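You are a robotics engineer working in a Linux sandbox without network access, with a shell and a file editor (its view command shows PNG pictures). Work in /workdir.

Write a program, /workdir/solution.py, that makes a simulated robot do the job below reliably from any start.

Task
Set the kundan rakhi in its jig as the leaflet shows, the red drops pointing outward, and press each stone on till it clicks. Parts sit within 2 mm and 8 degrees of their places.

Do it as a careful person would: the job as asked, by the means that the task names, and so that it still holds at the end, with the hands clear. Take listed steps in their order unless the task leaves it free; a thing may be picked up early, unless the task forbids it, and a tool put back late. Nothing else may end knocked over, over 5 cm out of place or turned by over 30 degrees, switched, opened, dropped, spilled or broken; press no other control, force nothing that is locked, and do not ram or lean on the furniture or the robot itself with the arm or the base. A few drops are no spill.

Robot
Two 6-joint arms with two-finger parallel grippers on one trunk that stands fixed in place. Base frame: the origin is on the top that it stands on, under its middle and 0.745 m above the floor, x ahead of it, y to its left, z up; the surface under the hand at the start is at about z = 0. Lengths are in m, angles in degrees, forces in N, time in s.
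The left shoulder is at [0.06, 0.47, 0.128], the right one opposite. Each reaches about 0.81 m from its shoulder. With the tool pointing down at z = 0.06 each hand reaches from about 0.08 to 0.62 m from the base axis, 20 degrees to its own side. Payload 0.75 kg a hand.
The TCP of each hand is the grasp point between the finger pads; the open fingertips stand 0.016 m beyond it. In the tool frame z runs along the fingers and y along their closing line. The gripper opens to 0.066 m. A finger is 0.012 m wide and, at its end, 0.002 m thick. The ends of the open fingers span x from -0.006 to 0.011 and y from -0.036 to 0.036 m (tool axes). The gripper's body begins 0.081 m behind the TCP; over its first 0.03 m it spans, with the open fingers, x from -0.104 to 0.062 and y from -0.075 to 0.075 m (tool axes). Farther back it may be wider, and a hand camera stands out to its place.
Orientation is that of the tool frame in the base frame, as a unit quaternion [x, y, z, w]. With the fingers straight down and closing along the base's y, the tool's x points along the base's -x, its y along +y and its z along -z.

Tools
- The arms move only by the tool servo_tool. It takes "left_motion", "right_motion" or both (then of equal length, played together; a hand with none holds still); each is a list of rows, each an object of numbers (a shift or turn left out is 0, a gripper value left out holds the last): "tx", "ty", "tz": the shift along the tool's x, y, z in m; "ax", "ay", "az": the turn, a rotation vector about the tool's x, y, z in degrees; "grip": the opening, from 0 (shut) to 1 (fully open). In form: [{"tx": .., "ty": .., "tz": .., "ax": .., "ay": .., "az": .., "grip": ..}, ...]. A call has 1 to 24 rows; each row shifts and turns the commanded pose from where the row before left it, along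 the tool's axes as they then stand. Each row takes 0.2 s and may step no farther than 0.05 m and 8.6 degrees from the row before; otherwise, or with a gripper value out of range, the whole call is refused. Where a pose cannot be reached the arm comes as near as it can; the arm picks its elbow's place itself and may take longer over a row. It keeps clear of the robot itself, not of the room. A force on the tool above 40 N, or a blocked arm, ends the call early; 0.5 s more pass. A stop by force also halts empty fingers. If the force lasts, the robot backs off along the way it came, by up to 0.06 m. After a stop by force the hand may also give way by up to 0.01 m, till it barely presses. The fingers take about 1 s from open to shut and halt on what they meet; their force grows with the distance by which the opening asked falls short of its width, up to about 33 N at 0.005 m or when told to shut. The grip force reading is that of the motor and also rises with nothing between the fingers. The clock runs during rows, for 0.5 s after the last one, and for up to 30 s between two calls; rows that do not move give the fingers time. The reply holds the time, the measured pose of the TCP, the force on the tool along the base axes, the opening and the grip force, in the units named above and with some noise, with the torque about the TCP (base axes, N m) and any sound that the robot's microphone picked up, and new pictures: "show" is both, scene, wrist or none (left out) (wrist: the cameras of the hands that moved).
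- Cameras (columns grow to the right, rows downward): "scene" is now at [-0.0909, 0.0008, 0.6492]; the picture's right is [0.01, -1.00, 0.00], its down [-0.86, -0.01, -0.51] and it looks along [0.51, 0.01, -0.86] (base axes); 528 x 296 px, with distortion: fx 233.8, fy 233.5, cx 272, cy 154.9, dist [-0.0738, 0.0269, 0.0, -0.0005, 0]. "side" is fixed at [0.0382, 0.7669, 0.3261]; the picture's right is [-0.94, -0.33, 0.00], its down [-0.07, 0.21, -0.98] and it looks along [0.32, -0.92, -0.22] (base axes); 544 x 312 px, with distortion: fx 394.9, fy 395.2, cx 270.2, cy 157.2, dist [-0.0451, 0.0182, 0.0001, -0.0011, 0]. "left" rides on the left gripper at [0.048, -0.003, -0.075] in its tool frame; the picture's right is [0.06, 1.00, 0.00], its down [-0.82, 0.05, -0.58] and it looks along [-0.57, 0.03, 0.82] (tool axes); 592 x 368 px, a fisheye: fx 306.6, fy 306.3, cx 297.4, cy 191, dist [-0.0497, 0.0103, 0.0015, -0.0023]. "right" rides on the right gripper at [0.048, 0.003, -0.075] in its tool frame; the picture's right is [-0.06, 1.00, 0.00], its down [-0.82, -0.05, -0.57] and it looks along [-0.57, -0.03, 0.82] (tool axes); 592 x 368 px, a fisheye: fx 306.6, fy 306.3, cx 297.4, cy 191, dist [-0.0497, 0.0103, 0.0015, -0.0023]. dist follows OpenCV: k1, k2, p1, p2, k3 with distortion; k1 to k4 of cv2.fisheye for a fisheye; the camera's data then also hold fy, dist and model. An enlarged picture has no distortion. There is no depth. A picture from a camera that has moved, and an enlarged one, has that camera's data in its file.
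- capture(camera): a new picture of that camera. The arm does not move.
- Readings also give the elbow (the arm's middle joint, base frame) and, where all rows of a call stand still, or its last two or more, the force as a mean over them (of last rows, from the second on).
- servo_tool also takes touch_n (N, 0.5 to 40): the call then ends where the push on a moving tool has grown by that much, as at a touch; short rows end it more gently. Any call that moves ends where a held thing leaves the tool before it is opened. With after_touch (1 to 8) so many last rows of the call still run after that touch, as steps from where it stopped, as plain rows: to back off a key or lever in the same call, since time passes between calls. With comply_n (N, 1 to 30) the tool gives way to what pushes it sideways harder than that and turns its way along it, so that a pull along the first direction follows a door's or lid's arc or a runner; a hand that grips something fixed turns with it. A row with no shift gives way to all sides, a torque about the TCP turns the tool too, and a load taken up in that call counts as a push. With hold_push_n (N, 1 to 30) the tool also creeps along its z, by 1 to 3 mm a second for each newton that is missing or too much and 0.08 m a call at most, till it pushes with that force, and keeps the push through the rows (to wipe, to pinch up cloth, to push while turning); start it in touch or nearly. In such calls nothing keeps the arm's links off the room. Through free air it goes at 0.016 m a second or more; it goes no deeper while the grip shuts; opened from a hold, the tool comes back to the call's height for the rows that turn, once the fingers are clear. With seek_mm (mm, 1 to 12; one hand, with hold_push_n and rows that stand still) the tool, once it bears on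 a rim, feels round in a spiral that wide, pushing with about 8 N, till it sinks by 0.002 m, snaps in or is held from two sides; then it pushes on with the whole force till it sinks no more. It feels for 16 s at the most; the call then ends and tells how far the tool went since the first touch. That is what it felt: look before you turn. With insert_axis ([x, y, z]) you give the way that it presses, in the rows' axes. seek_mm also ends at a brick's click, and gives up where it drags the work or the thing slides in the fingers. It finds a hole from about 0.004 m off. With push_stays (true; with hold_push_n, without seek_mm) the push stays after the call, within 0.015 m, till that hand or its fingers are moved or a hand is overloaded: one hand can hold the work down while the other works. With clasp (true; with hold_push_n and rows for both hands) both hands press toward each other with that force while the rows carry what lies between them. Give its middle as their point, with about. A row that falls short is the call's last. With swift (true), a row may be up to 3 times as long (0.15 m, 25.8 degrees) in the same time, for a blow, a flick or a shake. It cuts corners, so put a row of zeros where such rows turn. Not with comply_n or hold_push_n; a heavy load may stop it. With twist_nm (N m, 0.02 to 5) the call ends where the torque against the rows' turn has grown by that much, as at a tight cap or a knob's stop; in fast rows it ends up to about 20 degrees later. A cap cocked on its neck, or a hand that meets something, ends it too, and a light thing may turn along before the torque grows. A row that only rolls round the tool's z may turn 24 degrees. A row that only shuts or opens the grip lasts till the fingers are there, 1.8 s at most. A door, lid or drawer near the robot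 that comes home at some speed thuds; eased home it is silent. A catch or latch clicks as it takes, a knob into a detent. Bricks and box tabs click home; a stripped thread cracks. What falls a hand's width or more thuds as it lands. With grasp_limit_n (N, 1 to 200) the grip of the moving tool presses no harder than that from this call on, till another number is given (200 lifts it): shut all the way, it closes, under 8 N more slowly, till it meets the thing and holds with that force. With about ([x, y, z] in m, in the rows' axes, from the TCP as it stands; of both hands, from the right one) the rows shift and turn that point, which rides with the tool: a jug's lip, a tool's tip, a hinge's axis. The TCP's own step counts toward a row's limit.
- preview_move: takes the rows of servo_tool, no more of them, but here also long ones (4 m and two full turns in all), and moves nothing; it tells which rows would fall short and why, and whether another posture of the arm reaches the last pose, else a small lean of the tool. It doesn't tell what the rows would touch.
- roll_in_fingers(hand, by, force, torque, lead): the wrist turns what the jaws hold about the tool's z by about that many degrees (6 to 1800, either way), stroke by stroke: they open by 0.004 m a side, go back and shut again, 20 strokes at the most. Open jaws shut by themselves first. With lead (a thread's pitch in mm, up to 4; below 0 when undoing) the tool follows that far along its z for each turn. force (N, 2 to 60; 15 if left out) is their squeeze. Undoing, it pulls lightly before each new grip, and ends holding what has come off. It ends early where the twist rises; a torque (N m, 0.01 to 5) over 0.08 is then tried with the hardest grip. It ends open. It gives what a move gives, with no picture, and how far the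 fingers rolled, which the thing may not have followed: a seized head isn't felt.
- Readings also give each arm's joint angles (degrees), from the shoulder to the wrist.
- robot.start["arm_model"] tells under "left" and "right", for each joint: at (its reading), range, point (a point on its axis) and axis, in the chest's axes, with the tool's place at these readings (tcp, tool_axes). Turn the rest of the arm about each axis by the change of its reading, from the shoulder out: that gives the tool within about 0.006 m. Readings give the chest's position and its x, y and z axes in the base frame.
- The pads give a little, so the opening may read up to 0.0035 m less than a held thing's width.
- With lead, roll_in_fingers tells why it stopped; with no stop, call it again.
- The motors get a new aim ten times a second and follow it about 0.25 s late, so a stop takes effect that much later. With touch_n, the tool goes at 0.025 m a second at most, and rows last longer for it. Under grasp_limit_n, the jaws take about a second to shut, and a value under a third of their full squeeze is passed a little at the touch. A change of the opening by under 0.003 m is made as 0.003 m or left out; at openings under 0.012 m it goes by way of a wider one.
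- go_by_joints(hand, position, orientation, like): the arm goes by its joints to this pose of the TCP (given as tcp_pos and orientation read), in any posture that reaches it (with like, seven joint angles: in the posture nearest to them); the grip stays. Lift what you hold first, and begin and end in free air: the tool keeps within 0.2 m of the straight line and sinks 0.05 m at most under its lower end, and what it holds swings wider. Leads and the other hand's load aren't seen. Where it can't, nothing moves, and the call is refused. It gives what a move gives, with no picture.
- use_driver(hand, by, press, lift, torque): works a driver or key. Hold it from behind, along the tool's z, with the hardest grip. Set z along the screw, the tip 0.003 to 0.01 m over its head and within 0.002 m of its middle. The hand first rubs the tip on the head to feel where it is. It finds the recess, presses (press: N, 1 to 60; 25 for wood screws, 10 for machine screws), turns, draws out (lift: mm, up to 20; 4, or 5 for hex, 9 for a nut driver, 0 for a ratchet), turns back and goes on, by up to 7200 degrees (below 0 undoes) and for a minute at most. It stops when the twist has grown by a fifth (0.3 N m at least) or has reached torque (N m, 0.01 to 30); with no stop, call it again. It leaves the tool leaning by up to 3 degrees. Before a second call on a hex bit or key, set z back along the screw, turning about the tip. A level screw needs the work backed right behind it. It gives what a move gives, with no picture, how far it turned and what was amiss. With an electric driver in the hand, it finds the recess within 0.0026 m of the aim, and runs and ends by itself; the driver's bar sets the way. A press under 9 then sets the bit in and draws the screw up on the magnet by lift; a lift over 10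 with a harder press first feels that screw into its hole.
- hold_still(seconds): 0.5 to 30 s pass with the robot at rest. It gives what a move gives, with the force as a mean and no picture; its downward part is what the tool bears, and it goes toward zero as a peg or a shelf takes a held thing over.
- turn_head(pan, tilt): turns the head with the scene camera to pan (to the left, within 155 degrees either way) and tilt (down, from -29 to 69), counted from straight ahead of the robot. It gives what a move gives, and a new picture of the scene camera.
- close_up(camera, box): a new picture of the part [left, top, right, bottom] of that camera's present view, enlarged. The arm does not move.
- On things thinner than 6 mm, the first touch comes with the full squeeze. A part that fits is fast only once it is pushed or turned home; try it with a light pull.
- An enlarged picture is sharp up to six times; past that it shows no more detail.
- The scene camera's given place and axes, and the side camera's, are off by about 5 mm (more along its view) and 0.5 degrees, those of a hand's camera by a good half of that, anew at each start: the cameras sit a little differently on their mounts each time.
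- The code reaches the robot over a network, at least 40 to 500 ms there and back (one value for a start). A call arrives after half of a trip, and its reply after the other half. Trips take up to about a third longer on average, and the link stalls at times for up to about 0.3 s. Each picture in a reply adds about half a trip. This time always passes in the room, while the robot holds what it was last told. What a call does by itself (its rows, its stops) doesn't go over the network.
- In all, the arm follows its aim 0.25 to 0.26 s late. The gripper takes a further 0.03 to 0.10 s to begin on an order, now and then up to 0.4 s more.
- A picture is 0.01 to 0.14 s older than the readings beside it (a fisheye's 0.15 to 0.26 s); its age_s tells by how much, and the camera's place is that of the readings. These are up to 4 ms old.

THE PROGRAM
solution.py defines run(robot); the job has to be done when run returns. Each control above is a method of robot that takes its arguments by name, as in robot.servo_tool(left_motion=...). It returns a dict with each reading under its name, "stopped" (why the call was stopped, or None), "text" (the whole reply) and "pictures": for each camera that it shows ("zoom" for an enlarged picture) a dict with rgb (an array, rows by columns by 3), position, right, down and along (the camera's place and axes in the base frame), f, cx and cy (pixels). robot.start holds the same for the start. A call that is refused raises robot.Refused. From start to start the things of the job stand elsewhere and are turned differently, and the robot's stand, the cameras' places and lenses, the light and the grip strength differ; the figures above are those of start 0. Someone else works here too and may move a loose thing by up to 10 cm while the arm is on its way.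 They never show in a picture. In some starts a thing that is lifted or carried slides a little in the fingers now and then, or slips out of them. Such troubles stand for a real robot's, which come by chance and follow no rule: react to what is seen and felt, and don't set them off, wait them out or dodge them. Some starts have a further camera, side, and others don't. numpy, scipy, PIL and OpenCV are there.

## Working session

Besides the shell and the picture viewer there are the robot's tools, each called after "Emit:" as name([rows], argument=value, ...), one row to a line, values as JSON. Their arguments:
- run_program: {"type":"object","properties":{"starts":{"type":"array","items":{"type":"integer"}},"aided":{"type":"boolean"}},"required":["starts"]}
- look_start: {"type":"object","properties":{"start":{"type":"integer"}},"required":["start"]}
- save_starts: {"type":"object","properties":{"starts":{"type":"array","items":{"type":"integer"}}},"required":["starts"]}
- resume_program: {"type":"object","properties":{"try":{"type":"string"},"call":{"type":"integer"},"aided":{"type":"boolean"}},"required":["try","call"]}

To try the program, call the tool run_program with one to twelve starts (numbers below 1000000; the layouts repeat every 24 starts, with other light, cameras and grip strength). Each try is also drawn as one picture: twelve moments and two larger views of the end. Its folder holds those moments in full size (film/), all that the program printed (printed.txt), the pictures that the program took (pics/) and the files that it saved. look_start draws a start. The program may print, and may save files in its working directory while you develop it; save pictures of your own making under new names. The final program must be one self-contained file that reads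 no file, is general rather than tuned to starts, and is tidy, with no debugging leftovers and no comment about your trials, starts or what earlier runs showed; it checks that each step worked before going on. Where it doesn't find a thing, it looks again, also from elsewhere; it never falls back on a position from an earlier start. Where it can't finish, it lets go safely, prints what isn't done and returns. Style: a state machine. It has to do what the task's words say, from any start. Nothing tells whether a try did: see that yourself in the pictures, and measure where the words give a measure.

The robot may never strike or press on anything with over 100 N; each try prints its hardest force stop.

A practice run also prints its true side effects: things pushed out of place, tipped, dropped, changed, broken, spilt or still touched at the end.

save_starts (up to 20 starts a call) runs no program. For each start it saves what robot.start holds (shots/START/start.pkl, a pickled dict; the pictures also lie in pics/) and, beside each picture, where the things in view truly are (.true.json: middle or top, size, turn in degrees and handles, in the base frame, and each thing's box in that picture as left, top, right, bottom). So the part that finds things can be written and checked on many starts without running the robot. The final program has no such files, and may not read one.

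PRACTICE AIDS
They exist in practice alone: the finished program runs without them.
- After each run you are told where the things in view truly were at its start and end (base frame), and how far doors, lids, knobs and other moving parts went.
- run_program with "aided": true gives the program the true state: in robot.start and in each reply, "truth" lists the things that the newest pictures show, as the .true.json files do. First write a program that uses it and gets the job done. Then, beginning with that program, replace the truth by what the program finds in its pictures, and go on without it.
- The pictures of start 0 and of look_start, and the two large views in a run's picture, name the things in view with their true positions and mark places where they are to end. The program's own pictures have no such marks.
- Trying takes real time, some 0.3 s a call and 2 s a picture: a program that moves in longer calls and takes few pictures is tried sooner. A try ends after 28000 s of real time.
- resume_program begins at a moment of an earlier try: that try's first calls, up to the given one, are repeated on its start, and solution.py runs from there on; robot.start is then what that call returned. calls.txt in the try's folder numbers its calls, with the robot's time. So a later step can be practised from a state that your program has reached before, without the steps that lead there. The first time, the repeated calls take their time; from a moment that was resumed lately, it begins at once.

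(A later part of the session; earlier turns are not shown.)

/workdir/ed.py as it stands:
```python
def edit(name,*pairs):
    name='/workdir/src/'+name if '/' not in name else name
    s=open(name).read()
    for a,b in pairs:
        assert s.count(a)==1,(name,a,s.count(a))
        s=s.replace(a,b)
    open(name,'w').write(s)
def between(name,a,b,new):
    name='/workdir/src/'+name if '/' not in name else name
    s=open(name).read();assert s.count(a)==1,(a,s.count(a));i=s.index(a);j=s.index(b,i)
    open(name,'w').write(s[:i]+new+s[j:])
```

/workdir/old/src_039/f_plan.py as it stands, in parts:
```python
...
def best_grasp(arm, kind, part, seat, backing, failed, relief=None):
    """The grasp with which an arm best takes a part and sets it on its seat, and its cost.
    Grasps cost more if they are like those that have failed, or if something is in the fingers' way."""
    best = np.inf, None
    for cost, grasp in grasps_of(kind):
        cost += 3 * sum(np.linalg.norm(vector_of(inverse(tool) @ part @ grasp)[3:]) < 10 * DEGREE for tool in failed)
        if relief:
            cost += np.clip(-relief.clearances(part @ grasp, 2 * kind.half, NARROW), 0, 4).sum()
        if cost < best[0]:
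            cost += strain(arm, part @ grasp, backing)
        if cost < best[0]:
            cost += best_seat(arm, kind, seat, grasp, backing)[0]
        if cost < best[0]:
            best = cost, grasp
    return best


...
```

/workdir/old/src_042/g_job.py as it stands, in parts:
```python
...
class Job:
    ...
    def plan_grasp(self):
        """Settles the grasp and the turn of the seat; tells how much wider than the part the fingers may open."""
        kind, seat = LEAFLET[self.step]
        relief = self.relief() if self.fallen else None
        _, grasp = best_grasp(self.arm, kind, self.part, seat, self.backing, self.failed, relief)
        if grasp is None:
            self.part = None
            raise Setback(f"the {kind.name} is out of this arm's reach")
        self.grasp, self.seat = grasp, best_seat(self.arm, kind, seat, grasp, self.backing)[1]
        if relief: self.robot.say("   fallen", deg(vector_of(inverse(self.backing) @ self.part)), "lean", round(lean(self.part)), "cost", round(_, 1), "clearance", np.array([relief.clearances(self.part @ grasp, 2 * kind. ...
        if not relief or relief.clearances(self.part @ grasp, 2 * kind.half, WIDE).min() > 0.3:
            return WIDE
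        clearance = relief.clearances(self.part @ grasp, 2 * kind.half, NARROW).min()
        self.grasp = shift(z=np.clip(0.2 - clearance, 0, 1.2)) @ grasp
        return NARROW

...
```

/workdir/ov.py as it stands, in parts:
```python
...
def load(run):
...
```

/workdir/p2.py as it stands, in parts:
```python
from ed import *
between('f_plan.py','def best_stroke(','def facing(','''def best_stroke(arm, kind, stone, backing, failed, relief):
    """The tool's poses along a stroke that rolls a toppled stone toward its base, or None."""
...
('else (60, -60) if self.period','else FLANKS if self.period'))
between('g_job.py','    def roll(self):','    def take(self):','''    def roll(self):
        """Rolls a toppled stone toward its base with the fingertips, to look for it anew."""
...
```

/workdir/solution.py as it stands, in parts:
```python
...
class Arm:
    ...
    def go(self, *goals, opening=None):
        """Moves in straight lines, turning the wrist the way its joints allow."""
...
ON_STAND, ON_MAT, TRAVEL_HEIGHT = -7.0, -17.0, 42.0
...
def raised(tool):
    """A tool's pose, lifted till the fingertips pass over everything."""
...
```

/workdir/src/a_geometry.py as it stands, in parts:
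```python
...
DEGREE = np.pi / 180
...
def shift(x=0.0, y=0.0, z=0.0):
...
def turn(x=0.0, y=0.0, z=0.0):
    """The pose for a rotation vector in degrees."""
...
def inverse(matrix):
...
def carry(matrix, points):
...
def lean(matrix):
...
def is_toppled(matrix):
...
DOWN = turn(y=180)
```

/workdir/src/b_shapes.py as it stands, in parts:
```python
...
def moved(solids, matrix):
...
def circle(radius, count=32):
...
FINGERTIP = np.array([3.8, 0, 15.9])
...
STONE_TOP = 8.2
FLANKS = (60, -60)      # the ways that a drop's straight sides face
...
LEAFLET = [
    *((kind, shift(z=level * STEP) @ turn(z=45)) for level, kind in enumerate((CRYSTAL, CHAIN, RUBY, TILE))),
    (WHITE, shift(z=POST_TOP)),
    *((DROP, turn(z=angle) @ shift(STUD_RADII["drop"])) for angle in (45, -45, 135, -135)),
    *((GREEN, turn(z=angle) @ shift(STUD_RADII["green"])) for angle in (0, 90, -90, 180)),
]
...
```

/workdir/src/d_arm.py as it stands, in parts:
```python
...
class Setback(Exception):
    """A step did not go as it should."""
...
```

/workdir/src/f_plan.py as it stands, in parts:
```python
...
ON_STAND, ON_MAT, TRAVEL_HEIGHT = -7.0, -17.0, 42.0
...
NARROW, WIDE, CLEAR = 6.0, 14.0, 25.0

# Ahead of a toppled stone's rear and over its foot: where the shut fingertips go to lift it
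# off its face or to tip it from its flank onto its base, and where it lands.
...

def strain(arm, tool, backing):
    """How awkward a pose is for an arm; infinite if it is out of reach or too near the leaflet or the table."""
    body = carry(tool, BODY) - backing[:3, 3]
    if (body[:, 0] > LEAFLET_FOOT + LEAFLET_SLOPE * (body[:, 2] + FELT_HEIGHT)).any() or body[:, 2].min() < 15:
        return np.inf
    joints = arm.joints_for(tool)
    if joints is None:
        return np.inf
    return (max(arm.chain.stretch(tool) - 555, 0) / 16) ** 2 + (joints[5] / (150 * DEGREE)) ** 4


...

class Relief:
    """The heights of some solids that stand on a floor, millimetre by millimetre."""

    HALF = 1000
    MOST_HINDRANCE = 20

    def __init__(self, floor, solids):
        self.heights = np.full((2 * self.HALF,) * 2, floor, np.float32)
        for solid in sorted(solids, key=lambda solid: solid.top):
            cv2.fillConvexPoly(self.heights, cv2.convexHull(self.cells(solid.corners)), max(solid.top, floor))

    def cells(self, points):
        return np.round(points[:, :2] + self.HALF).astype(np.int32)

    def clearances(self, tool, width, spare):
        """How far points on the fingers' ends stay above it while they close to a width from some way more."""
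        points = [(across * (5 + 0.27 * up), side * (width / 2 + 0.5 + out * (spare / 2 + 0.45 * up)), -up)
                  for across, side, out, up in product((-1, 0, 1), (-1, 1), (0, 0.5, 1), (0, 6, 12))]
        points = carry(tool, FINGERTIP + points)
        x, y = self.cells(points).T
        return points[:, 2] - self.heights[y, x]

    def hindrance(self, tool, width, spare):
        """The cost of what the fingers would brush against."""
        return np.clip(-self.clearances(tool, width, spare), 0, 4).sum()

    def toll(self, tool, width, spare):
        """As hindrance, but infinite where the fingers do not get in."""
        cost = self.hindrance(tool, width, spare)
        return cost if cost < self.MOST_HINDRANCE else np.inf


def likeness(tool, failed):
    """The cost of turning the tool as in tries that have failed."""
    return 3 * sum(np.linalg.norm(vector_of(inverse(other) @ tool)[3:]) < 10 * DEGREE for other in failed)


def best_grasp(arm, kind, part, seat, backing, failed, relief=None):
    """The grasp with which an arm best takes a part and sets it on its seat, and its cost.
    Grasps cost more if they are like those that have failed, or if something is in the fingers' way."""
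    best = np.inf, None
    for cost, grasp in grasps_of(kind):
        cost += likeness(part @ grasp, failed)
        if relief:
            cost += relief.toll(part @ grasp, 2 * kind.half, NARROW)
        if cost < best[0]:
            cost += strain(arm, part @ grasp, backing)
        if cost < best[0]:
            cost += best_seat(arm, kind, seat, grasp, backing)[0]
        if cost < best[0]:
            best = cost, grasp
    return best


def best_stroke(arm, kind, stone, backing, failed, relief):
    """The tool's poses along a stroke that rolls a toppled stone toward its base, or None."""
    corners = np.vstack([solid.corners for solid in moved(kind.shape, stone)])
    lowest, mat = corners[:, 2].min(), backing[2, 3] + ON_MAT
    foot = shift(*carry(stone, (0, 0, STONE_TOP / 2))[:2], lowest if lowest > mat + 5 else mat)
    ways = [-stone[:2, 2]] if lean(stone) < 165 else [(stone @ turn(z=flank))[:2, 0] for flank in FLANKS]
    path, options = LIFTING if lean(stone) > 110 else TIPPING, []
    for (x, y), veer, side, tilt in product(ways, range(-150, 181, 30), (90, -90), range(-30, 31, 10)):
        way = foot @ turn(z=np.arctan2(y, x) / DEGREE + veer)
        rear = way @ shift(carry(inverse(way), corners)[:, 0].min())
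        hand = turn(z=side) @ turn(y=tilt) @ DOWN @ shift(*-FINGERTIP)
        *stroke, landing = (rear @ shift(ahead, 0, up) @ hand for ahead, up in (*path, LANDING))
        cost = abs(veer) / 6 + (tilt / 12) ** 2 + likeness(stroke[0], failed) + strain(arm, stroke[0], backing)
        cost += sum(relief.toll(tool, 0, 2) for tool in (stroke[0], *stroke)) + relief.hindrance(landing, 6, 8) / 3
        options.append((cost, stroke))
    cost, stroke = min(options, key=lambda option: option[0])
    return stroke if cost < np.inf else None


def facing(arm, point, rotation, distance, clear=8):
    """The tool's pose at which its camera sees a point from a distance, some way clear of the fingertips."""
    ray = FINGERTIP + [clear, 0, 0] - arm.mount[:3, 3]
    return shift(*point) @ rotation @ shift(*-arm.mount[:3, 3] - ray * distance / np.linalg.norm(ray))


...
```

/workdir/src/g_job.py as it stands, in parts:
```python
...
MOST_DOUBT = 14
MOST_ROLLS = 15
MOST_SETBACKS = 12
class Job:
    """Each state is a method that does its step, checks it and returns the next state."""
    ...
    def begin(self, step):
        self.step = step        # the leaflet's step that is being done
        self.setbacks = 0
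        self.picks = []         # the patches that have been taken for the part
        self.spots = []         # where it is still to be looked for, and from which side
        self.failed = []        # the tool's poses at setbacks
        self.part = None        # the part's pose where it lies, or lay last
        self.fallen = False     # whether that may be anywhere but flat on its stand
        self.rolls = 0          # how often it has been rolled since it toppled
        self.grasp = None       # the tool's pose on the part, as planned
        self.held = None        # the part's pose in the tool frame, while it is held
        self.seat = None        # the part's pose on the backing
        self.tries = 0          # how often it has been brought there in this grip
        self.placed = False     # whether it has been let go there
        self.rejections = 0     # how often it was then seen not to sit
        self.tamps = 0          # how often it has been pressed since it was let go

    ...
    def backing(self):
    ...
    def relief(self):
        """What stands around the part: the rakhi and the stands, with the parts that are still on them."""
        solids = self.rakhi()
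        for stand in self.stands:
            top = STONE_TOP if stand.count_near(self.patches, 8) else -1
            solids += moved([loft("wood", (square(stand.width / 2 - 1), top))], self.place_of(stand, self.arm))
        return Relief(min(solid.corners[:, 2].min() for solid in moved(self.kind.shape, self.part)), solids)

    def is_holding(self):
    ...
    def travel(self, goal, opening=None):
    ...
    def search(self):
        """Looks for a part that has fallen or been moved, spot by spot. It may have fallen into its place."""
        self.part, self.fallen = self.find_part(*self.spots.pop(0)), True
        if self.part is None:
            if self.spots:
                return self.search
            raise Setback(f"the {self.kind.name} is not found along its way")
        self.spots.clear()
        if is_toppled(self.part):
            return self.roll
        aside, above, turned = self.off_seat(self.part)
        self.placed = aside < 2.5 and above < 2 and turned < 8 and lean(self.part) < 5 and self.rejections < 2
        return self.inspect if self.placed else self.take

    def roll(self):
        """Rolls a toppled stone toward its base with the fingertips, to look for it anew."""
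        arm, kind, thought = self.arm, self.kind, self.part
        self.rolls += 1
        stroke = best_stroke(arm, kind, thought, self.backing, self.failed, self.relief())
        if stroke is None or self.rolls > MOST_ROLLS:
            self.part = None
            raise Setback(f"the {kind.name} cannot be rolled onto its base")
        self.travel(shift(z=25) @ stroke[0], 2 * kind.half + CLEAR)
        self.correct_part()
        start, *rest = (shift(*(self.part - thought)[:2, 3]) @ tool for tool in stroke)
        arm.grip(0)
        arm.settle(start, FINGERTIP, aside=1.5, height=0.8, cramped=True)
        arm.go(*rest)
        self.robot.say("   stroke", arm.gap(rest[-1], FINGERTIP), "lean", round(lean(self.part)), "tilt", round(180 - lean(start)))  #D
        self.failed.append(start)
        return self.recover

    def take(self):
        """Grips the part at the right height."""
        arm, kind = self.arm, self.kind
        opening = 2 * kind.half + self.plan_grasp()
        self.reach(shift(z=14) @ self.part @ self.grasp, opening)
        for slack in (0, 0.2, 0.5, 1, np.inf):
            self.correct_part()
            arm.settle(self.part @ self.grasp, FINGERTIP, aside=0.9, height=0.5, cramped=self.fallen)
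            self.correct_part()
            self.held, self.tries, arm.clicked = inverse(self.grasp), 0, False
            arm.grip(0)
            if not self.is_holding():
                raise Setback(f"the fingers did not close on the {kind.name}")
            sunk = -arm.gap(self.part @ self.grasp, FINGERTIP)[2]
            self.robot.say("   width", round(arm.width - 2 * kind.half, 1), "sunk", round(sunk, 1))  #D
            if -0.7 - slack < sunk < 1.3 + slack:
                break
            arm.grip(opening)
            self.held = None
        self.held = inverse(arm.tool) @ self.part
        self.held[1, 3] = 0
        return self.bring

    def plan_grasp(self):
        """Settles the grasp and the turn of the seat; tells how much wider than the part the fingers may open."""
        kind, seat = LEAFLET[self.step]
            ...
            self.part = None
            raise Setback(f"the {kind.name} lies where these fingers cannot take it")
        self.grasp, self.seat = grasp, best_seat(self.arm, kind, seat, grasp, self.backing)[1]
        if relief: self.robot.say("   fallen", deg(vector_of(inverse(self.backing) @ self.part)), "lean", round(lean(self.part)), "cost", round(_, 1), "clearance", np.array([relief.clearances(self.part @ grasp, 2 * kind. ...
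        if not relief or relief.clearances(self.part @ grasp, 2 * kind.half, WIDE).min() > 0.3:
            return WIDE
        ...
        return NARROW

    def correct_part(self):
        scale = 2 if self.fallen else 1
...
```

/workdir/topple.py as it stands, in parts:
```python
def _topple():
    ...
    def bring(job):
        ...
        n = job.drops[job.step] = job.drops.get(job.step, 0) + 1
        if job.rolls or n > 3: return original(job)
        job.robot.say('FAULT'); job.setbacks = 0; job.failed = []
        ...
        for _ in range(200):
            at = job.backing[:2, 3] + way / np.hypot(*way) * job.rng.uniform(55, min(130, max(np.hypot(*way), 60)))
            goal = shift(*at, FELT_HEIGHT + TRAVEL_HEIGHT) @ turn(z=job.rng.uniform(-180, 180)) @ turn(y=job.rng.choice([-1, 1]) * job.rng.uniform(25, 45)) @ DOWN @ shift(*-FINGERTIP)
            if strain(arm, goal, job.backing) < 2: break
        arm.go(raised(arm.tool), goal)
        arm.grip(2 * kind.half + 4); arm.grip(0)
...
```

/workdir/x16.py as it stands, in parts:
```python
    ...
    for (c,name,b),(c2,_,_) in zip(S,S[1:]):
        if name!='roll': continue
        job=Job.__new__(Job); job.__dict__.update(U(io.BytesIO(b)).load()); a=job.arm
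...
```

```bash
cd /workdir && cat ov.py | head -40; grep -E "fallen" runs/046_start9/notes.txt | tail -11 | cut -c1-170;  grep -E "fallen" runs/046_start10/notes.txt | tail -11 | cut -c1-170; grep -E "fallen" runs/046_start8/notes.txt | tail -3 | cut -c1-170; python3 x17.py 046_start8:1156 046_start8:1178 046_start8:308| cut -c1-500
```

```text
from dev import *
def load(run):
    log=pickle.load(open(f'runs/{run}/log.pkl','rb'));keep=pickle.load(open(f'runs/{run}/keep.pkl','rb'))
    files=sorted(glob.glob(f'data/{run}/*zoom*.png'),key=lambda f:int(f.split('/')[-1].split('_')[0]))
    zc=[i for i,l in enumerate(log) if 'zoom' in l[2].get('pictures',{})]
    assert len(files)==len(zc),(len(files),len(zc))
    fm=dict(zip(zc,files))
    def view(call,camera=None):
        p=dict(log[call][2]['pictures']['zoom']);p['rgb']=cv2.imread(fm[call])[...,::-1].copy()
        v=View(p)
        if camera is not None: v.camera=camera
        for k in keep:
            if k['call']==call: v.distance=np.linalg.norm(k['guess'][:3,3]-k['camera'][:3,3]);break
        return v
    return log,keep,view
[465 1038s]    fallen [ 43.96 -40.36 -16.85  -0.11  -0.1   -0.66] lean 0 cost 9.5 clearance [-11.  -5.] tilt 0
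[474 1053s]    fallen [ 43.92 -40.44 -16.58  -0.14  -0.07  -0.71] lean 0 cost 12.0 clearance [-10.14  -4.05] tilt 4
[485 1080s]    fallen [ 43.86 -40.38 -16.34  -0.14  -0.09  -0.73] lean 0 cost 14.5 clearance [-9.91 -3.81] tilt 4
[496 1106s]    fallen [ 43.88 -40.38 -16.57  -0.12  -0.02  -0.77] lean 0 cost 13.5 clearance [-10.88  -5.16] tilt 8
[509 1135s]    fallen [ 43.92 -40.42 -16.74  -0.12  -0.05  -0.77] lean 0 cost 16.3 clearance [-10.86  -8.86] tilt 0
[518 1151s]    fallen [ 43.87 -40.38 -16.56  -0.13  -0.09  -0.78] lean 0 cost 17.9 clearance [-10.73  -4.73] tilt 0
[527 1166s]    fallen [ 43.87 -40.36 -16.47  -0.16  -0.06  -0.74] lean 0 cost 16.4 clearance [-10.83  -5.12] tilt 8
[538 1192s]    fallen [ 43.87 -40.37 -16.69  -0.11  -0.03  -0.71] lean 0 cost 14.3 clearance [-11.11  -9.57] tilt 12
[563 1228s]    fallen [ 43.82 -40.36 -16.45  -0.13  -0.05  -0.8 ] lean 0 cost 17.8 clearance [-9.99 -3.89] tilt 4
[574 1255s]    fallen [ 43.81 -40.36 -16.44  -0.13  -0.06  -0.79] lean 0 cost 18.1 clearance [-10.58  -4.58] tilt 0
[583 1271s]    fallen [ 43.86 -40.33 -16.44  -0.12  -0.08  -0.77] lean 0 cost 19.3 clearance [-10.79  -5.07] tilt 8
[650 1101s]    fallen [  64.9  -137.29  -15.91   -0.27   -0.12    5.5 ] lean 0 cost 12.8 clearance [-5.7 -5.7] tilt 0
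[664 1132s]    fallen [  65.06 -137.34  -16.06   -0.27   -0.12    5.5 ] lean 0 cost 13.4 clearance [-5.85 -5.85] tilt 0
[672 1148s]    fallen [  65.13 -137.32  -16.17   -0.27   -0.12    5.47] lean 0 cost 15.8 clearance [-5.96 -5.96] tilt 0
[682 1173s]    fallen [  65.18 -137.35  -15.94   -0.27   -0.12    5.58] lean 0 cost 16.4 clearance [-5.73 -5.73] tilt 0
[690 1188s]    fallen [  64.96 -137.61  -16.09   -0.27   -0.12    5.54] lean 0 cost 17.1 clearance [-6.19 -6.19] tilt 12
[700 1214s]    fallen [  65.22 -137.5   -15.94   -0.27   -0.12    5.51] lean 0 cost 17.1 clearance [-6.04 -6.04] tilt 12
[721 1245s]    fallen [  65.21 -137.18  -15.89   -0.27   -0.12    5.56] lean 0 cost 18.8 clearance [-5.68 -5.68] tilt 0
[744 1289s]    fallen [  65.41 -137.19  -16.26   -0.27   -0.12    5.53] lean 0 cost 19.3 clearance [-4.29 -4.29] tilt 12
[766 1322s]    fallen [  65.46 -137.05  -15.98   -0.27   -0.12    5.51] lean 0 cost 19.4 clearance [-5.77 -5.77] tilt 0
[774 1336s]    fallen [  65.7  -137.21  -16.05   -0.27   -0.12    5.52] lean 0 cost 20.0 clearance [-6.15 -6.15] tilt 12
[786 1365s]    fallen [  65.67 -137.15  -15.9    -0.27   -0.12    5.47] lean 0 cost 20.0 clearance [-6. -6.] tilt 12
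[1153 2016s]    fallen [-60.28 -30.17 -16.84   0.17   0.08  -5.66] lean 0 cost 0.0 clearance [1.17 3.  ] tilt 0
[1162 2032s]    fallen [-60.29 -30.16 -16.87   0.14   0.07  -7.1 ] lean 0 cost 0.1 clearance [1.15 3.  ] tilt 0
[1184 2068s]    fallen [-60.21 -30.19 -17.02   0.15   0.02  32.84] lean 0 cost 0.1 clearance [3. 3.] tilt 0
046_start8:1156 take part [-61.76 -27.01 -16.83] lean 0
17:(-61.6,-28.8,-0.7)+4 6:(-60.3,-27.8,-5.8)+14 stretch 398 tilt 0
046_start8:1178 take part [-61.78 -26.98 -16.85] lean 0
23:(-61.9,-28.3,-2.7)+4 6:(-61.2,-28.4,-9.0)+2 1:(-60.7,-28.1,-9.8)+10 6:(-60.9,-28.1,-9.0)+4 1:(-60.6,-27.9,-9.1)+11 6:(-60.2,-28.1,-7.4)+6 1:(-60.5,-28.1,-9.4)+10 6:(-60.5,-27.5,-7.8)+5 1:(-60.7,-27.5,-9.3)+14 6:(-61.2,-27.3,-8.7)+3 1:(-61.0,-27.3,-9.3)+13 6:(-60.7,-27.8,-7.7)+3 1:(-61.0,-28.0,-9.8)+10 6:(-60.4,-27.9,-8.3)+5 1:(-60.5,-27.6,-9.0)+15 stretch 395 tilt 0
046_start8:308 roll part [-52.67  26.3  -11.75] lean 92
12:(-54.7,9.0,9.7)+4 4:(-54.8,9.1,9.6)+3 5:(-55.4,12.1,-4.1)+12 stretch 423 tilt 10
```

```bash
cd /workdir && python3 - <<'E'
from ed import *
between('f_plan.py',"# Ahead of a toppled stone's rear","\n\ndef strain",
'''# Strokes of the shut fingertips, ahead of a fallen part's rear and over its foot:
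# to slide it, to tip it from its flank onto its base, and to lift it off its face.
SLIDING, TIPPING, LIFTING = ((-5.5, 2), (11, 1.5)), ((-5.5, 5.8), (10.5, 9.6)), ((-5.5, 2), (0, 2.7), (9.5, 8.7))
''')
between('f_plan.py',"class Relief:","def likeness",
'''class Relief:
    """The heights of some solids that stand on a floor, millimetre by millimetre and with one to spare."""

    HALF = 1000

    def __init__(self, floor, solids):
        heights = np.full((2 * self.HALF,) * 2, floor, np.float32)
        for solid in sorted(solids, key=lambda solid: solid.top):
            cv2.fillConvexPoly(heights, cv2.convexHull(self.cells(solid.corners)), max(solid.top, floor))
        self.heights = cv2.dilate(heights, np.ones((3, 3)))

    def cells(self, points):
        return np.round(points[:, :2] + self.HALF).astype(np.int32)

    def under(self, points):
        """How far it lies under points."""
        x, y = self.cells(points).T
        return points[:, 2] - self.heights[y, x]

    def clearances(self, tool, width, spare):
        """How far it stays under the fingers' ends while they close to a width from some way more."""
        points = [(across * (5 + 0.27 * up), side * (width / 2 + 0.5 + out * (spare / 2 + 0.45 * up)), -up)
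                  for across, side, out, up in product((-1, 0, 1), (-1, 1), (0, 0.5, 1), (0, 4, 8, 12))]
        return self.under(carry(tool, FINGERTIP + points))


''')
edit('f_plan.py',("cost += relief.toll(part @ grasp, 2 * kind.half, NARROW)","cost += np.clip(-relief.clearances(part @ grasp, 2 * kind.half, NARROW), 0, 4).sum()"))
between('f_plan.py',"def best_stroke","def facing",
'''def best_stroke(arm, kind, part, backing, failed, relief):
    """The tool's poses along a stroke that moves a part into the open, and a toppled one toward its base, or None."""
    corners = np.vstack([solid.corners for solid in moved(kind.shape, part)])
    lowest, mat = corners[:, 2].min(), backing[2, 3] + ON_MAT
    foot = shift(*carry(part, (0, 0, STONE_TOP / 2))[:2], lowest if lowest > mat + 5 else mat)
    path = SLIDING if not is_toppled(part) else TIPPING if lean(part) < 110 else LIFTING
    bases = [-part[:2, 2]] if lean(part) < 165 else [(part @ turn(z=flank))[:2, 0] for flank in FLANKS]
    best = np.inf, None
    for (x, y), veer in product(bases, range(-165, 181, 15)):
        way = foot @ turn(z=np.arctan2(y, x) / DEGREE + veer)
        rear = way @ shift(carry(inverse(way), corners)[:, 0].min())
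        landing = rear @ shift(10 + kind.half, 0, 2.5)
        struck, crowded = (np.mean(relief.under(carry(landing, circle(kind.half + spare) @ np.eye(2, 3))) < 0)
                           for spare in (-1, 9))
        for side, tilt, aside in product((90, -90), range(-30, 31, 10), (0, 3, -3)) if not struck else ():
            hand = turn(z=side) @ turn(y=tilt) @ DOWN @ shift(*-FINGERTIP)
            stroke = [rear @ shift(ahead, aside, up) @ hand for ahead, up in path]
            cost = (is_toppled(part) * abs(veer) / 6 + 20 * crowded + (tilt / 12) ** 2 + abs(aside) / 2
                    + likeness(stroke[0], failed))
            if cost < best[0] and all(relief.clearances(tool, 0, 2).min() > 0 for tool in stroke):
                best = min(best, (cost + strain(arm, stroke[0], backing), stroke), key=lambda option: option[0])
    return best[1]


''')
edit('g_job.py',
("MOST_ROLLS = 15","MOST_NUDGES = 15"),
("        self.rolls = 0          # how often it has been rolled since it toppled","        self.nudges = 0         # how often it has been nudged since it fell"),
("            return self.roll\n","            return self.nudge\n"))
between('g_job.py',"    def roll(self):","        self.travel(shift(z=25) @ stroke[0]",
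'''    def nudge(self):
        """Rolls a toppled stone, or slides a part out of a tight spot, with the fingertips, to look for it anew."""
        arm, kind, thought = self.arm, self.kind, self.part
        self.nudges += 1
        stroke = best_stroke(arm, kind, thought, self.backing, self.failed, self.relief())
        if stroke is None or self.nudges > MOST_NUDGES:
            self.part = None
            raise Setback(f"the {kind.name} cannot be taken as it lies")
''')
edit('g_job.py',
("""        opening = 2 * kind.half + self.plan_grasp()
""","""        opening = self.plan_grasp()
        if opening is None:
            return self.nudge
"""),
("""Settles the grasp and the turn of the seat; tells how much wider than the part the fingers may open.""","""Settles the grasp and the turn of the seat; tells how wide the fingers may open, or None if they have no room."""),
("lies where these fingers cannot take it","is out of this arm's reach"))
between('g_job.py',"        if not relief or relief.clearances","    def correct_part",
'''        if not relief or relief.clearances(self.part @ grasp, 2 * kind.half, WIDE + 3).min() > 0.3:
            return 2 * kind.half + WIDE
        clearance = relief.clearances(self.part @ grasp, 2 * kind.half, NARROW).min()
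        self.grasp = shift(z=np.clip(0.2 - clearance, 0, 1.2)) @ grasp
        return 2 * kind.half + NARROW if clearance > -2.5 else None

''')
s=open('topple.py').read().replace('job.rolls','job.nudges'); open('topple.py','w').write(s)
s=open('x16.py').read().replace("name!='roll'","name not in ('roll','nudge')"); open('x16.py','w').write(s)
E
cat > x20.py <<'E'
from dev import *
import io,re,collections
class U(pickle.Unpickler):
    def persistent_load(s,n): return None if n=='robot' else globals()[n]
class R:
    def say(s,*a): pass
C=collections.Counter()
for pat in sys.argv[1:]:
  for run in sorted(glob.glob(f'runs/{pat}*')):
    if not os.path.exists(run+'/states.pkl'): continue
    S=pickle.load(open(f'{run}/states.pkl','rb')); last=None
    for (c,name,b),(c2,n2,_) in zip(S,S[1:]):
        if name not in ('roll','take','nudge'): continue
        job=Job.__new__(Job); job.__dict__.update(U(io.BytesIO(b)).load()); a=job.arm; job.robot=R()
        if not getattr(job,'fallen',0) or not hasattr(job,'stands') or not hasattr(job,'failed'): continue
        if last is not None and np.linalg.norm(job.part-last)<1.5: continue
        last=job.part; t=time.time()
        if pat in ('041','043','045'): job.built=lambda: [solid for kind, seat in LEAFLET[8:job.step] for solid in moved(kind.shape, seat)]
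        try: o=job.plan_grasp() if name=='take' else None
        except Setback as e: print(run,c,e); continue
        if o is None:
            st=best_stroke(a,job.kind,job.part,job.backing,[],job.relief())
            C[name,'nudge' if st else 'none']+=1
            if name=='take' or st is None:
                rel=lambda T:np.round(carry(T,FINGERTIP)-job.backing[:3,3])
                print(run[5:],c,name,'->',n2,job.kind.name[:5],np.round((job.part-job.backing)[:3,3]),round(lean(job.part)),st and (rel(st[0]),rel(st[-1]),round(180-lean(st[0]))),round(time.time()-t,1))
        else: C[name,round(o-2*job.kind.half),n2]+=1
print(C)
E
python3 x20.py 033 034 037 038 041 043 045 046 2>&1 | sed 's/array//g' | cut -c1-170
```

```text
037_start0 429 take -> bring red d [  62. -151.   -9.] 0 None 0.1
037_start2 709 take -> bring red d [ 105. -110.   -8.] 0 None 0.1
037_start2 765 take -> recover red d [ 19. -21.  -0.] 0 None 0.1
037_start2 877 take -> bring red d [ 19. -20.   1.] 0 None 0.1
037_start3 199 take -> recover ball  [ 0. -2.  1.] 7 None 0.1
037_start3 359 take -> finish ball  [-1. -1.  0.] 5 None 0.2
038_start0 721 take -> bring red d [22. -9.  0.] 0 None 0.1
038_start3 576 take -> recover red d [-54.  24. -17.] 0 (([-57.,  13., -15.]), ([-57.,  30., -15.]), 10) 0.1
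041_start1 291 roll -> recover red d [ 84. -48.  -9.] 89 None 0.0
041_start1 395 roll -> recover red d [ 41. -82.  -9.] 90 None 0.0
runs/041_start2 108 the red drop stone is out of this arm's reach
041_start2 187 roll -> recover red d [ 75. -42.  -8.] 90 None 0.0
041_start2 218 roll -> recover red d [ 87. -58.  -9.] 90 None 0.0
041_start2 334 roll -> recover red d [  5. -82.  -8.] 89 None 0.0
041_start2 515 take -> recover red d [ 37. -50. -17.] 0 (([ 42., -41., -15.]), ([ 34., -55., -16.]), 10) 0.1
041_start2 591 roll -> recover red d [ 16. -58.  -9.] 89 None 0.0
041_start2 606 roll -> recover red d [ 30. -55.  -9.] 89 None 0.0
043_start3 459 roll -> recover green [-11. -81.  -9.] 91 None 0.0
043_start3 488 roll -> recover green [-13. -75.  -9.] 88 None 0.0
043_start3 564 roll -> recover green [-14. -55.  -8.] 90 None 0.0
043_start3 824 roll -> recover green [ 88. -28.  -8.] 144 None 0.1
043_start3 885 roll -> recover green [ 69. -14.  -8.] 89 None 0.0
043_start3 964 roll -> recover green [57. -7. -8.] 90 None 0.0
043_start3 979 take -> recover green [ 58.   1. -18.] 0 None 0.1
043_start3 1013 take -> recover green [ 58.  -0. -18.] 0 None 0.2
043_start4 157 roll -> recover red d [  73. -108.   -8.] 90 None 0.0
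043_start4 441 roll -> recover green [-13. -54.  -9.] 89 None 0.0
043_start4 902 roll -> recover green [ -5. -58.  -7.] 145 None 0.1
045_start3 261 roll -> recover green [  15. -110.  -17.] 157 None 0.1
045_start3 276 roll -> recover green [ 12. -95.  -9.] 90 None 0.0
045_start3 294 roll -> recover green [  9. -95.  -9.] 90 None 0.0
045_start3 535 roll -> recover green [ 84. -59.  -7.] 180 None 0.2
045_start3 616 roll -> recover green [ 80. -43.  -8.] 89 None 0.0
045_start3 733 roll -> recover green [ 57. -22.  -8.] 88 None 0.0
045_start3 762 roll -> recover green [ 87. -25.  -7.] 145 None 0.1
045_start3 784 roll -> recover green [ 84. -17.  -7.] 89 None 0.0
045_start3 799 roll -> recover green [ 82. -28.  -7.] 180 None 0.2
045_start3 813 roll -> recover green [ 77. -16.  -7.] 90 None 0.0
045_start4 316 roll -> recover green [  37. -120.   -9.] 90 None 0.0
045_start4 328 roll -> recover green [ 44. -90.  -9.] 89 None 0.0
045_start4 405 roll -> recover green [   5. -105.   -8.] 90 None 0.0
045_start4 507 roll -> recover green [   9. -109.   -8.] 90 None 0.0
045_start4 560 roll -> recover green [   3. -116.   -8.] 90 None 0.0
045_start5 328 roll -> recover green [ 30. -79.  -9.] 89 None 0.0
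045_start5 518 roll -> recover green [ -1. -78.  -7.] 89 None 0.0
045_start5 545 roll -> recover green [ 18. -62.  -9.] 89 None 0.0
045_start5 558 roll -> recover green [ 30. -56.  -9.] 89 None 0.0
045_start5 778 roll -> recover green [ 10. -56. -14.] 126 None 0.0
045_start6 90 take -> recover red d [  7. -64. -16.] 4 (([ -7., -63., -15.]), ([ 10., -64., -16.]), 10) 0.1
045_start6 219 roll -> recover green [   1. -211.   -9.] 89 None 0.0
046_start10 650 take -> recover red d [  55. -141.  -17.] 0 (([  53., -152.,  -15.]), ([  57., -136.,  -16.]), 0) 0.1
046_start11 503 roll -> recover red d [ 20. -83.  -9.] 89 None 0.0
046_start11 778 take -> bring green [ 33. -24.  -2.] 0 None 0.1
046_start8 465 roll -> recover red d [  43. -213.   -8.] 90 None 0.0
046_start8 1113 roll -> recover green [-59. -51.  -8.] 89 None 0.0
046_start9 465 take -> recover red d [ 45. -39. -17.] 0 (([ 51., -29., -15.]), ([ 47., -45., -16.]), 10) 0.1
Counter({('roll', 'nudge'): 156, ('take', 14, 'bring'): 103, ('roll', 'none'): 40, ('take', 6, 'bring'): 23, ('take', 'none'): 10, ('take', 6, 'recover'): 10, ('take', 'n
```

```bash
cd /workdir && python3 - <<'E'
from ed import *
edit('f_plan.py',
("        self.heights = cv2.dilate(heights, np.ones((3, 3)))","        self.floor, self.heights = floor, cv2.dilate(heights, np.ones((3, 3)))"),
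("""    lowest, mat = corners[:, 2].min(), backing[2, 3] + ON_MAT
    foot = shift(*carry(part, (0, 0, STONE_TOP / 2))[:2], lowest if lowest > mat + 5 else mat)
""","""    foot = shift(*carry(part, (0, 0, STONE_TOP / 2))[:2], relief.floor)
"""))
edit('g_job.py',
("""        return Relief(min(solid.corners[:, 2].min() for solid in moved(self.kind.shape, self.part)), solids)
""","""        lowest = min(solid.corners[:, 2].min() for solid in moved(self.kind.shape, self.part))
        mat = self.backing[2, 3] + ON_MAT
        return Relief(lowest if lowest > mat + 5 else mat, solids)
"""),("clearance > -2.5","clearance > -3.5"))
E
sed -i 's/^print(C)/for k in sorted(C,key=str): print(k,C[k])/; s/else: C\[name,round(o-2\*job.kind.half),n2\]+=1/else:\n            C[name,round(o-2*job.kind.half),n2]+=1\n            if n2!="bring": print("  failed",run[5:],c,round(o-2*job.kind.half),job.kind.name[:5],np.round((job.part-job.backing)[:3,3]),round(lean(job.part)),next((l.split("SETBACK")[1][:60].strip() for l in open(run+"\/notes.txt") if l.startswith(f"[{c2} ") and "SETBACK" in l),""))/' x20.py; python3 x20.py 033 034 037 038 041 043 045 046 2>&1 | sed 's/array//g' | cut -c1-170
```

```text
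037_start0 429 take -> bring red d [  62. -151.   -9.] 0 None 0.1
  failed 037_start0 635 14 red d [ 66. -72.  -7.] 8 the red drop stone is not between the fingers
  failed 037_start1 154 6 ruby  [0. 1. 6.] 0 the fingers did not close on the ruby border
  failed 037_start1 196 6 ruby  [ 1. -1.  5.] 0 the fingers did not close on the ruby border
  failed 037_start1 228 6 ruby  [0. 0. 6.] 0 the fingers did not close on the ruby border
  failed 037_start2 508 14 red d [  93. -166.  -17.] 0 the hand does not get to its place
037_start2 709 take -> bring red d [ 105. -110.   -8.] 0 None 0.1
037_start2 765 take -> recover red d [ 19. -21.  -0.] 0 None 0.1
037_start2 877 take -> bring red d [ 19. -20.   1.] 0 None 0.1
  failed 037_start2 987 14 red d [ 40. -66. -15.] 0 the red drop stone is not between the fingers
  failed 037_start3 103 6 ball  [ 2. -2.  4.] 0 the fingers did not close on the ball chain border
037_start3 199 take -> recover ball  [ 0. -2.  1.] 7 None 0.1
  failed 037_start3 228 6 ball  [ 1. -1.  4.] 4 the fingers did not close on the ball chain border
  failed 037_start3 291 6 ball  [ 0. -0.  4.] 0 the fingers did not close on the ball chain border
  failed 037_start3 304 6 ball  [ 0. -0.  2.] 0 the fingers did not close on the ball chain border
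037_start3 359 take -> finish ball  [-1. -1.  0.] 5 None 0.2
  failed 038_start0 613 6 red d [  6. -40.  -0.] 17 the red drop stone is not between the fingers
038_start0 721 take -> bring red d [22. -9.  0.] 0 None 0.1
  failed 038_start0 822 14 red d [ 63. -37. -16.] 0 the red drop stone is not between the fingers
038_start3 576 take -> recover red d [-54.  24. -17.] 0 (([-57.,  13., -15.]), ([-57.,  30., -15.]), 10) 0.1
runs/041_start2 108 the red drop stone is out of this arm's reach
041_start2 515 take -> recover red d [ 37. -50. -17.] 0 (([ 42., -41., -15.]), ([ 34., -55., -16.]), 10) 0.1
043_start3 964 roll -> recover green [57. -7. -8.] 90 None 0.1
043_start3 979 take -> recover green [ 58.   1. -18.] 0 None 0.2
043_start3 1013 take -> recover green [ 58.  -0. -18.] 0 None 0.2
045_start3 261 roll -> recover green [  15. -110.  -17.] 157 None 0.1
045_start5 778 roll -> recover green [ 10. -56. -14.] 126 None 0.1
045_start6 90 take -> recover red d [  7. -64. -16.] 4 (([ -7., -63., -15.]), ([ 10., -64., -16.]), 10) 0.1
  failed 045_start6 231 6 green [  11. -211.  -16.] 0 the hand does not get to its place
046_start10 650 take -> recover red d [  55. -141.  -17.] 0 (([  53., -152.,  -15.]), ([  57., -136.,  -16.]), 0) 0.1
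046_start11 778 take -> bring green [ 33. -24.  -2.] 0 None 0.1
  failed 046_start8 1153 6 green [-62. -27. -17.] 0 something is in the hand's way
046_start9 465 take -> recover red d [ 45. -39. -17.] 0 (([ 51., -29., -15.]), ([ 47., -45., -16.]), 10) 0.1
('roll', 'none') 3
('roll', 'nudge') 193
('take', 'none') 10
('take', 'nudge') 5
('take', 14, 'bring') 101
('take', 14, 'finish') 1
('take', 14, 'recover') 3
('take', 6, 'bring') 25
('take', 6, 'recover') 10
```

```bash
cd /workdir && python3 - <<'E'
from ed import *
edit('g_job.py',
("""        return 2 * kind.half + NARROW if clearance > -3.5 else None
""","""        on_mat = relief.floor < self.backing[2, 3] + ON_MAT + 1
        return None if on_mat and clearance < -3.5 else 2 * kind.half + NARROW
"""),
("Settles the grasp and the turn of the seat; tells how wide the fingers may open, or None if they have no room.",
 "Settles the grasp and the turn of the seat; tells how wide the fingers may open, if they have room."))
s=open('topple.py').read()
s=s.replace("job.rng.uniform(55, min(130, max(np.hypot(*way), 60)))","job.rng.choice([job.rng.uniform(55, 66), np.hypot(*way) - job.rng.uniform(8, 14)])").replace("job.rng.uniform(25, 45)","job.rng.uniform(0, 12)").replace("FELT_HEIGHT + TRAVEL_HEIGHT) @","FELT_HEIGHT + job.rng.uniform(10, 25)) @").replace("arm.go(raised(arm.tool), goal)","arm.go(raised(arm.tool), raised(goal), goal)").replace("job.rng.uniform(-180, 180)) @","job.rng.uniform(-180, 180)) @")
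open('topple2.py','w').write(s)
E
cat src/[a-z]_*.py rec.py topple2.py > solution.py; python3 -m py_compile solution.py; rm -rf old/src_047; cp -r src old/src_047
```

```text
(no output)
```

Emit:
run_program(starts=[0,1,2,9], aided=true)

```text
start 0: the program ran to its end; ended at 1377 s after 754 calls; force stops 0; side effects: none; picture: runs/047_start0/film.png
truly, at the start (base frame, m): crystal border middle [0.385, 0.195, 0.023], turned -90.0 degrees; ball chain border middle [0.303, 0.27, 0.023], turned -90.0 degrees; ruby border middle [0.385, 0.27, 0.023], turned -90.0 degrees; centre tile middle [0.315, 0.197, 0.022], turned -90.0 degrees; drop stone middle [0.408, -0.045, 0.024], turned 0.0 degrees; drop stone middle [0.408, -0.125, 0.024], turned 0.0 degrees; drop stone middle [0.364, -0.085, 0.024], turned 0.0 degrees; drop stone middle [0.32, -0.165, 0.024], turned 0.0 degrees; round stone middle [0.405, -0.085, 0.024], turned -90.0 degrees; round stone middle [0.361, -0.165, 0.024], turned -90.0 degrees; round stone middle [0.317, -0.045, 0.024], turned -90.0 degrees; round stone middle [0.317, -0.125, 0.024], turned -90.0 degrees; round stone middle [0.361, -0.125, 0.024], turned -90.0 degrees; rakhi backing middle [0.298, 0.065, 0.034], turned -90.0 degrees; rakhi tie middle [0.255, 0.169, 0.014]; rakhi board middle [0.323, 0.065, 0.014], turned -90.0 degrees
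truly, at the end (base frame, m): crystal border middle [0.385, 0.195, 0.023], turned -90.0 degrees; ball chain border middle [0.303, 0.27, 0.023], turned -90.0 degrees; ruby border middle [0.385, 0.27, 0.023], turned -90.0 degrees; centre tile middle [0.315, 0.197, 0.022], turned -90.0 degrees; drop stone middle [0.408, -0.045, 0.024], turned 0.0 degrees; drop stone middle [0.408, -0.125, 0.024], turned 0.0 degrees; drop stone middle [0.274, 0.045, 0.031], turned -139.0 degrees; drop stone middle [0.32, -0.165, 0.024], turned 0.0 degrees; round stone middle [0.26, 0.068, 0.031], turned 86.0 degrees; round stone middle [0.299, 0.102, 0.031], turned 43.0 degrees; round stone middle [0.334, 0.063, 0.031], turned -137.0 degrees; round stone middle [0.294, 0.028, 0.031], turned 176.0 degrees; round stone middle [0.361, -0.125, 0.024], turned -90.0 degrees; rakhi backing middle [0.297, 0.065, 0.034], turned -94.0 degrees; rakhi board middle [0.323, 0.065, 0.014], turned -90.0 degrees; rakhi tie middle [0.256, 0.168, 0.014]
Step 9: dropped
Step 9: something is in the hand's way
Step 9: dropped
Step 9: dropped
Step 10: dropped
Step 11: dropped
Step 11: dropped
Step 11: the green stone does not get down to its stud
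Step 12: dropped
Step 12: dropped
Step 13: dropped

start 1: the program ran to its end; ended at 1185 s after 767 calls; force stops 0; side effects: rk disc was pushed out of place; rk cord b was pushed out of place; rk round1 is still touched; picture: runs/047_start1/film.png
truly, at the start (base frame, m): crystal border middle [0.385, 0.145, 0.023], turned -90.0 degrees; ball chain border middle [0.303, 0.22, 0.023], turned -90.0 degrees; ruby border middle [0.385, 0.22, 0.023], turned -90.0 degrees; centre tile middle [0.315, 0.147, 0.022], turned -90.0 degrees; drop stone middle [0.408, -0.095, 0.024], turned 0.0 degrees; drop stone middle [0.408, -0.175, 0.024], turned 0.0 degrees; drop stone middle [0.364, -0.135, 0.024], turned 0.0 degrees; drop stone middle [0.32, -0.215, 0.024], turned 0.0 degrees; round stone middle [0.405, -0.135, 0.024], turned -90.0 degrees; round stone middle [0.361, -0.215, 0.024], turned -90.0 degrees; round stone middle [0.317, -0.095, 0.024], turned -90.0 degrees; round stone middle [0.317, -0.175, 0.024], turned -90.0 degrees; round stone middle [0.361, -0.175, 0.024], turned -90.0 degrees; rakhi backing middle [0.298, 0.015, 0.034], turned -90.0 degrees; rakhi tie middle [0.255, 0.119, 0.014]; rakhi board middle [0.323, 0.015, 0.014], turned -90.0 degrees
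truly, at the end (base frame, m): crystal border middle [0.384, 0.145, 0.023], turned -90.0 degrees; ball chain border middle [0.303, 0.22, 0.023], turned -90.0 degrees; ruby border middle [0.384, 0.22, 0.023], turned -90.0 degrees; centre tile middle [0.314, 0.147, 0.022], turned -90.0 degrees; drop stone middle [0.407, -0.095, 0.024], turned 0.0 degrees; drop stone middle [0.407, -0.175, 0.024], turned 0.0 degrees; drop stone middle [0.338, 0.044, 0.034], turned -92.0 degrees; drop stone middle [0.319, -0.215, 0.024], turned 0.0 degrees; round stone middle [0.315, 0.103, 0.027], turned 87.0 degrees; round stone middle [0.261, 0.011, 0.049], turned 140.0 degrees; round stone middle [0.364, 0.047, 0.029], turned -140.0 degrees; round stone middle [0.366, 0.098, 0.018], turned 129.0 degrees; round stone middle [0.36, -0.175, 0.024], turned -90.0 degrees; rakhi tie middle [0.326, 0.005, 0.023]; rakhi board middle [0.322, 0.015, 0.014], turned -90.0 degrees; rakhi backing middle [0.34, 0.075, 0.031], turned -49.0 degrees
Step 9: dropped
Step 10: dropped
Step 10: dropped
Step 10: dropped
Step 10: something is in the hand's way
Step 11: dropped
Step 11: dropped
Step 11: dropped
Step 12: dropped
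Step 13: dropped
Step 13: the green stone is not seen in the fingers
Step 13: the green stone is not seen in the fingers
Step 13: the green stone is not seen in the fingers
Step 13: the green stone is not seen in the fingers
Step 13: the backing is not seen
Step 13: the backing is not seen

start 2: the program ran to its end; ended at 1298 s after 872 calls; force stops 0; side effects: none; picture: runs/047_start2/film.png
truly, at the start (base frame, m): crystal border middle [0.385, 0.195, 0.023], turned -90.0 degrees; ball chain border middle [0.303, 0.27, 0.023], turned -90.0 degrees; ruby border middle [0.385, 0.27, 0.023], turned -90.0 degrees; centre tile middle [0.315, 0.197, 0.022], turned -90.0 degrees; drop stone middle [0.408, -0.045, 0.024], turned 0.0 degrees; drop stone middle [0.408, -0.125, 0.024], turned 0.0 degrees; drop stone middle [0.364, -0.085, 0.024], turned 0.0 degrees; drop stone middle [0.32, -0.165, 0.024], turned 0.0 degrees; round stone middle [0.405, -0.085, 0.024], turned -90.0 degrees; round stone middle [0.361, -0.165, 0.024], turned -90.0 degrees; round stone middle [0.317, -0.045, 0.024], turned -90.0 degrees; round stone middle [0.317, -0.125, 0.024], turned -90.0 degrees; round stone middle [0.361, -0.125, 0.024], turned -90.0 degrees; rakhi backing middle [0.298, 0.065, 0.034], turned -90.0 degrees; rakhi tie middle [0.255, 0.169, 0.014]; rakhi board middle [0.323, 0.065, 0.014], turned -90.0 degrees
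truly, at the end (base frame, m): crystal border middle [0.385, 0.195, 0.023], turned -90.0 degrees; ball chain border middle [0.303, 0.27, 0.023], turned -90.0 degrees; ruby border middle [0.385, 0.27, 0.023], turned -90.0 degrees; centre tile middle [0.315, 0.197, 0.022], turned -90.0 degrees; drop stone middle [0.409, -0.044, 0.024], turned 0.0 degrees; drop stone middle [0.409, -0.125, 0.024], turned 0.0 degrees; drop stone middle [0.277, 0.043, 0.031], turned -135.0 degrees; drop stone middle [0.321, -0.165, 0.024], turned 0.0 degrees; round stone middle [0.261, 0.065, 0.031], turned -135.0 degrees; round stone middle [0.299, 0.102, 0.031], turned -177.0 degrees; round stone middle [0.336, 0.065, 0.031], turned 136.0 degrees; round stone middle [0.298, 0.028, 0.031], turned -1.0 degrees; round stone middle [0.362, -0.125, 0.024], turned -90.0 degrees; rakhi backing middle [0.298, 0.065, 0.034], turned -90.0 degrees; rakhi board middle [0.324, 0.065, 0.014], turned -90.0 degrees; rakhi tie middle [0.256, 0.168, 0.014]
Step 9: dropped
Step 9: something is in the hand's way
Step 10: dropped
Step 10: the green stone is not found along its way
Step 10: the green stone is not on its stand
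Step 10: dropped
Step 11: dropped
Step 12: dropped
Step 12: dropped
Step 12: dropped
Step 13: dropped

start 9: the program ran to its end; ended at 678 s after 456 calls; force stops 0; side effects: none; picture: runs/047_start9/film.png
truly, at the start (base frame, m): crystal border middle [0.385, 0.145, 0.023], turned -90.0 degrees; ball chain border middle [0.303, 0.22, 0.023], turned -90.0 degrees; ruby border middle [0.385, 0.22, 0.023], turned -90.0 degrees; centre tile middle [0.315, 0.147, 0.022], turned -90.0 degrees; drop stone middle [0.408, -0.095, 0.024], turned 0.0 degrees; drop stone middle [0.408, -0.175, 0.024], turned 0.0 degrees; drop stone middle [0.364, -0.135, 0.024], turned 0.0 degrees; drop stone middle [0.32, -0.215, 0.024], turned 0.0 degrees; round stone middle [0.405, -0.135, 0.024], turned -90.0 degrees; round stone middle [0.361, -0.215, 0.024], turned -90.0 degrees; round stone middle [0.317, -0.095, 0.024], turned -90.0 degrees; round stone middle [0.317, -0.175, 0.024], turned -90.0 degrees; round stone middle [0.361, -0.175, 0.024], turned -90.0 degrees; rakhi backing middle [0.298, 0.015, 0.034], turned -90.0 degrees; rakhi tie middle [0.255, 0.119, 0.014]; rakhi board middle [0.323, 0.015, 0.014], turned -90.0 degrees
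truly, at the end (base frame, m): crystal border middle [0.385, 0.145, 0.023], turned -90.0 degrees; ball chain border middle [0.303, 0.22, 0.023], turned -90.0 degrees; ruby border middle [0.385, 0.22, 0.023], turned -90.0 degrees; centre tile middle [0.315, 0.147, 0.022], turned -90.0 degrees; drop stone middle [0.408, -0.095, 0.024], turned 0.0 degrees; drop stone middle [0.408, -0.175, 0.024], turned 0.0 degrees; drop stone middle [0.276, -0.007, 0.031], turned -138.0 degrees; drop stone middle [0.32, -0.215, 0.024], turned 0.0 degrees; round stone middle [0.299, 0.051, 0.031], turned -177.0 degrees; round stone middle [0.335, 0.014, 0.031], turned -137.0 degrees; round stone middle [0.261, 0.015, 0.031], turned -180.0 degrees; round stone middle [0.298, -0.023, 0.031], turned -137.0 degrees; round stone middle [0.361, -0.175, 0.024], turned -90.0 degrees; orange t-shirt middle [0.321, 0.454, 0.032], its own corners (two of the hem, then the upper outer ends) [[0.242, 0.45, 0.001], [0.314, 0.458, 0.001], [0.37, 0.356, 0.001], [0.266, 0.531, 0.001]], the middle of its top edge [0.405, 0.432, 0.005], 20% lying open; rakhi tie middle [0.256, 0.118, 0.014]
Step 9: dropped
Step 10: dropped
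Step 11: dropped
Step 12: dropped
Step 13: dropped
```

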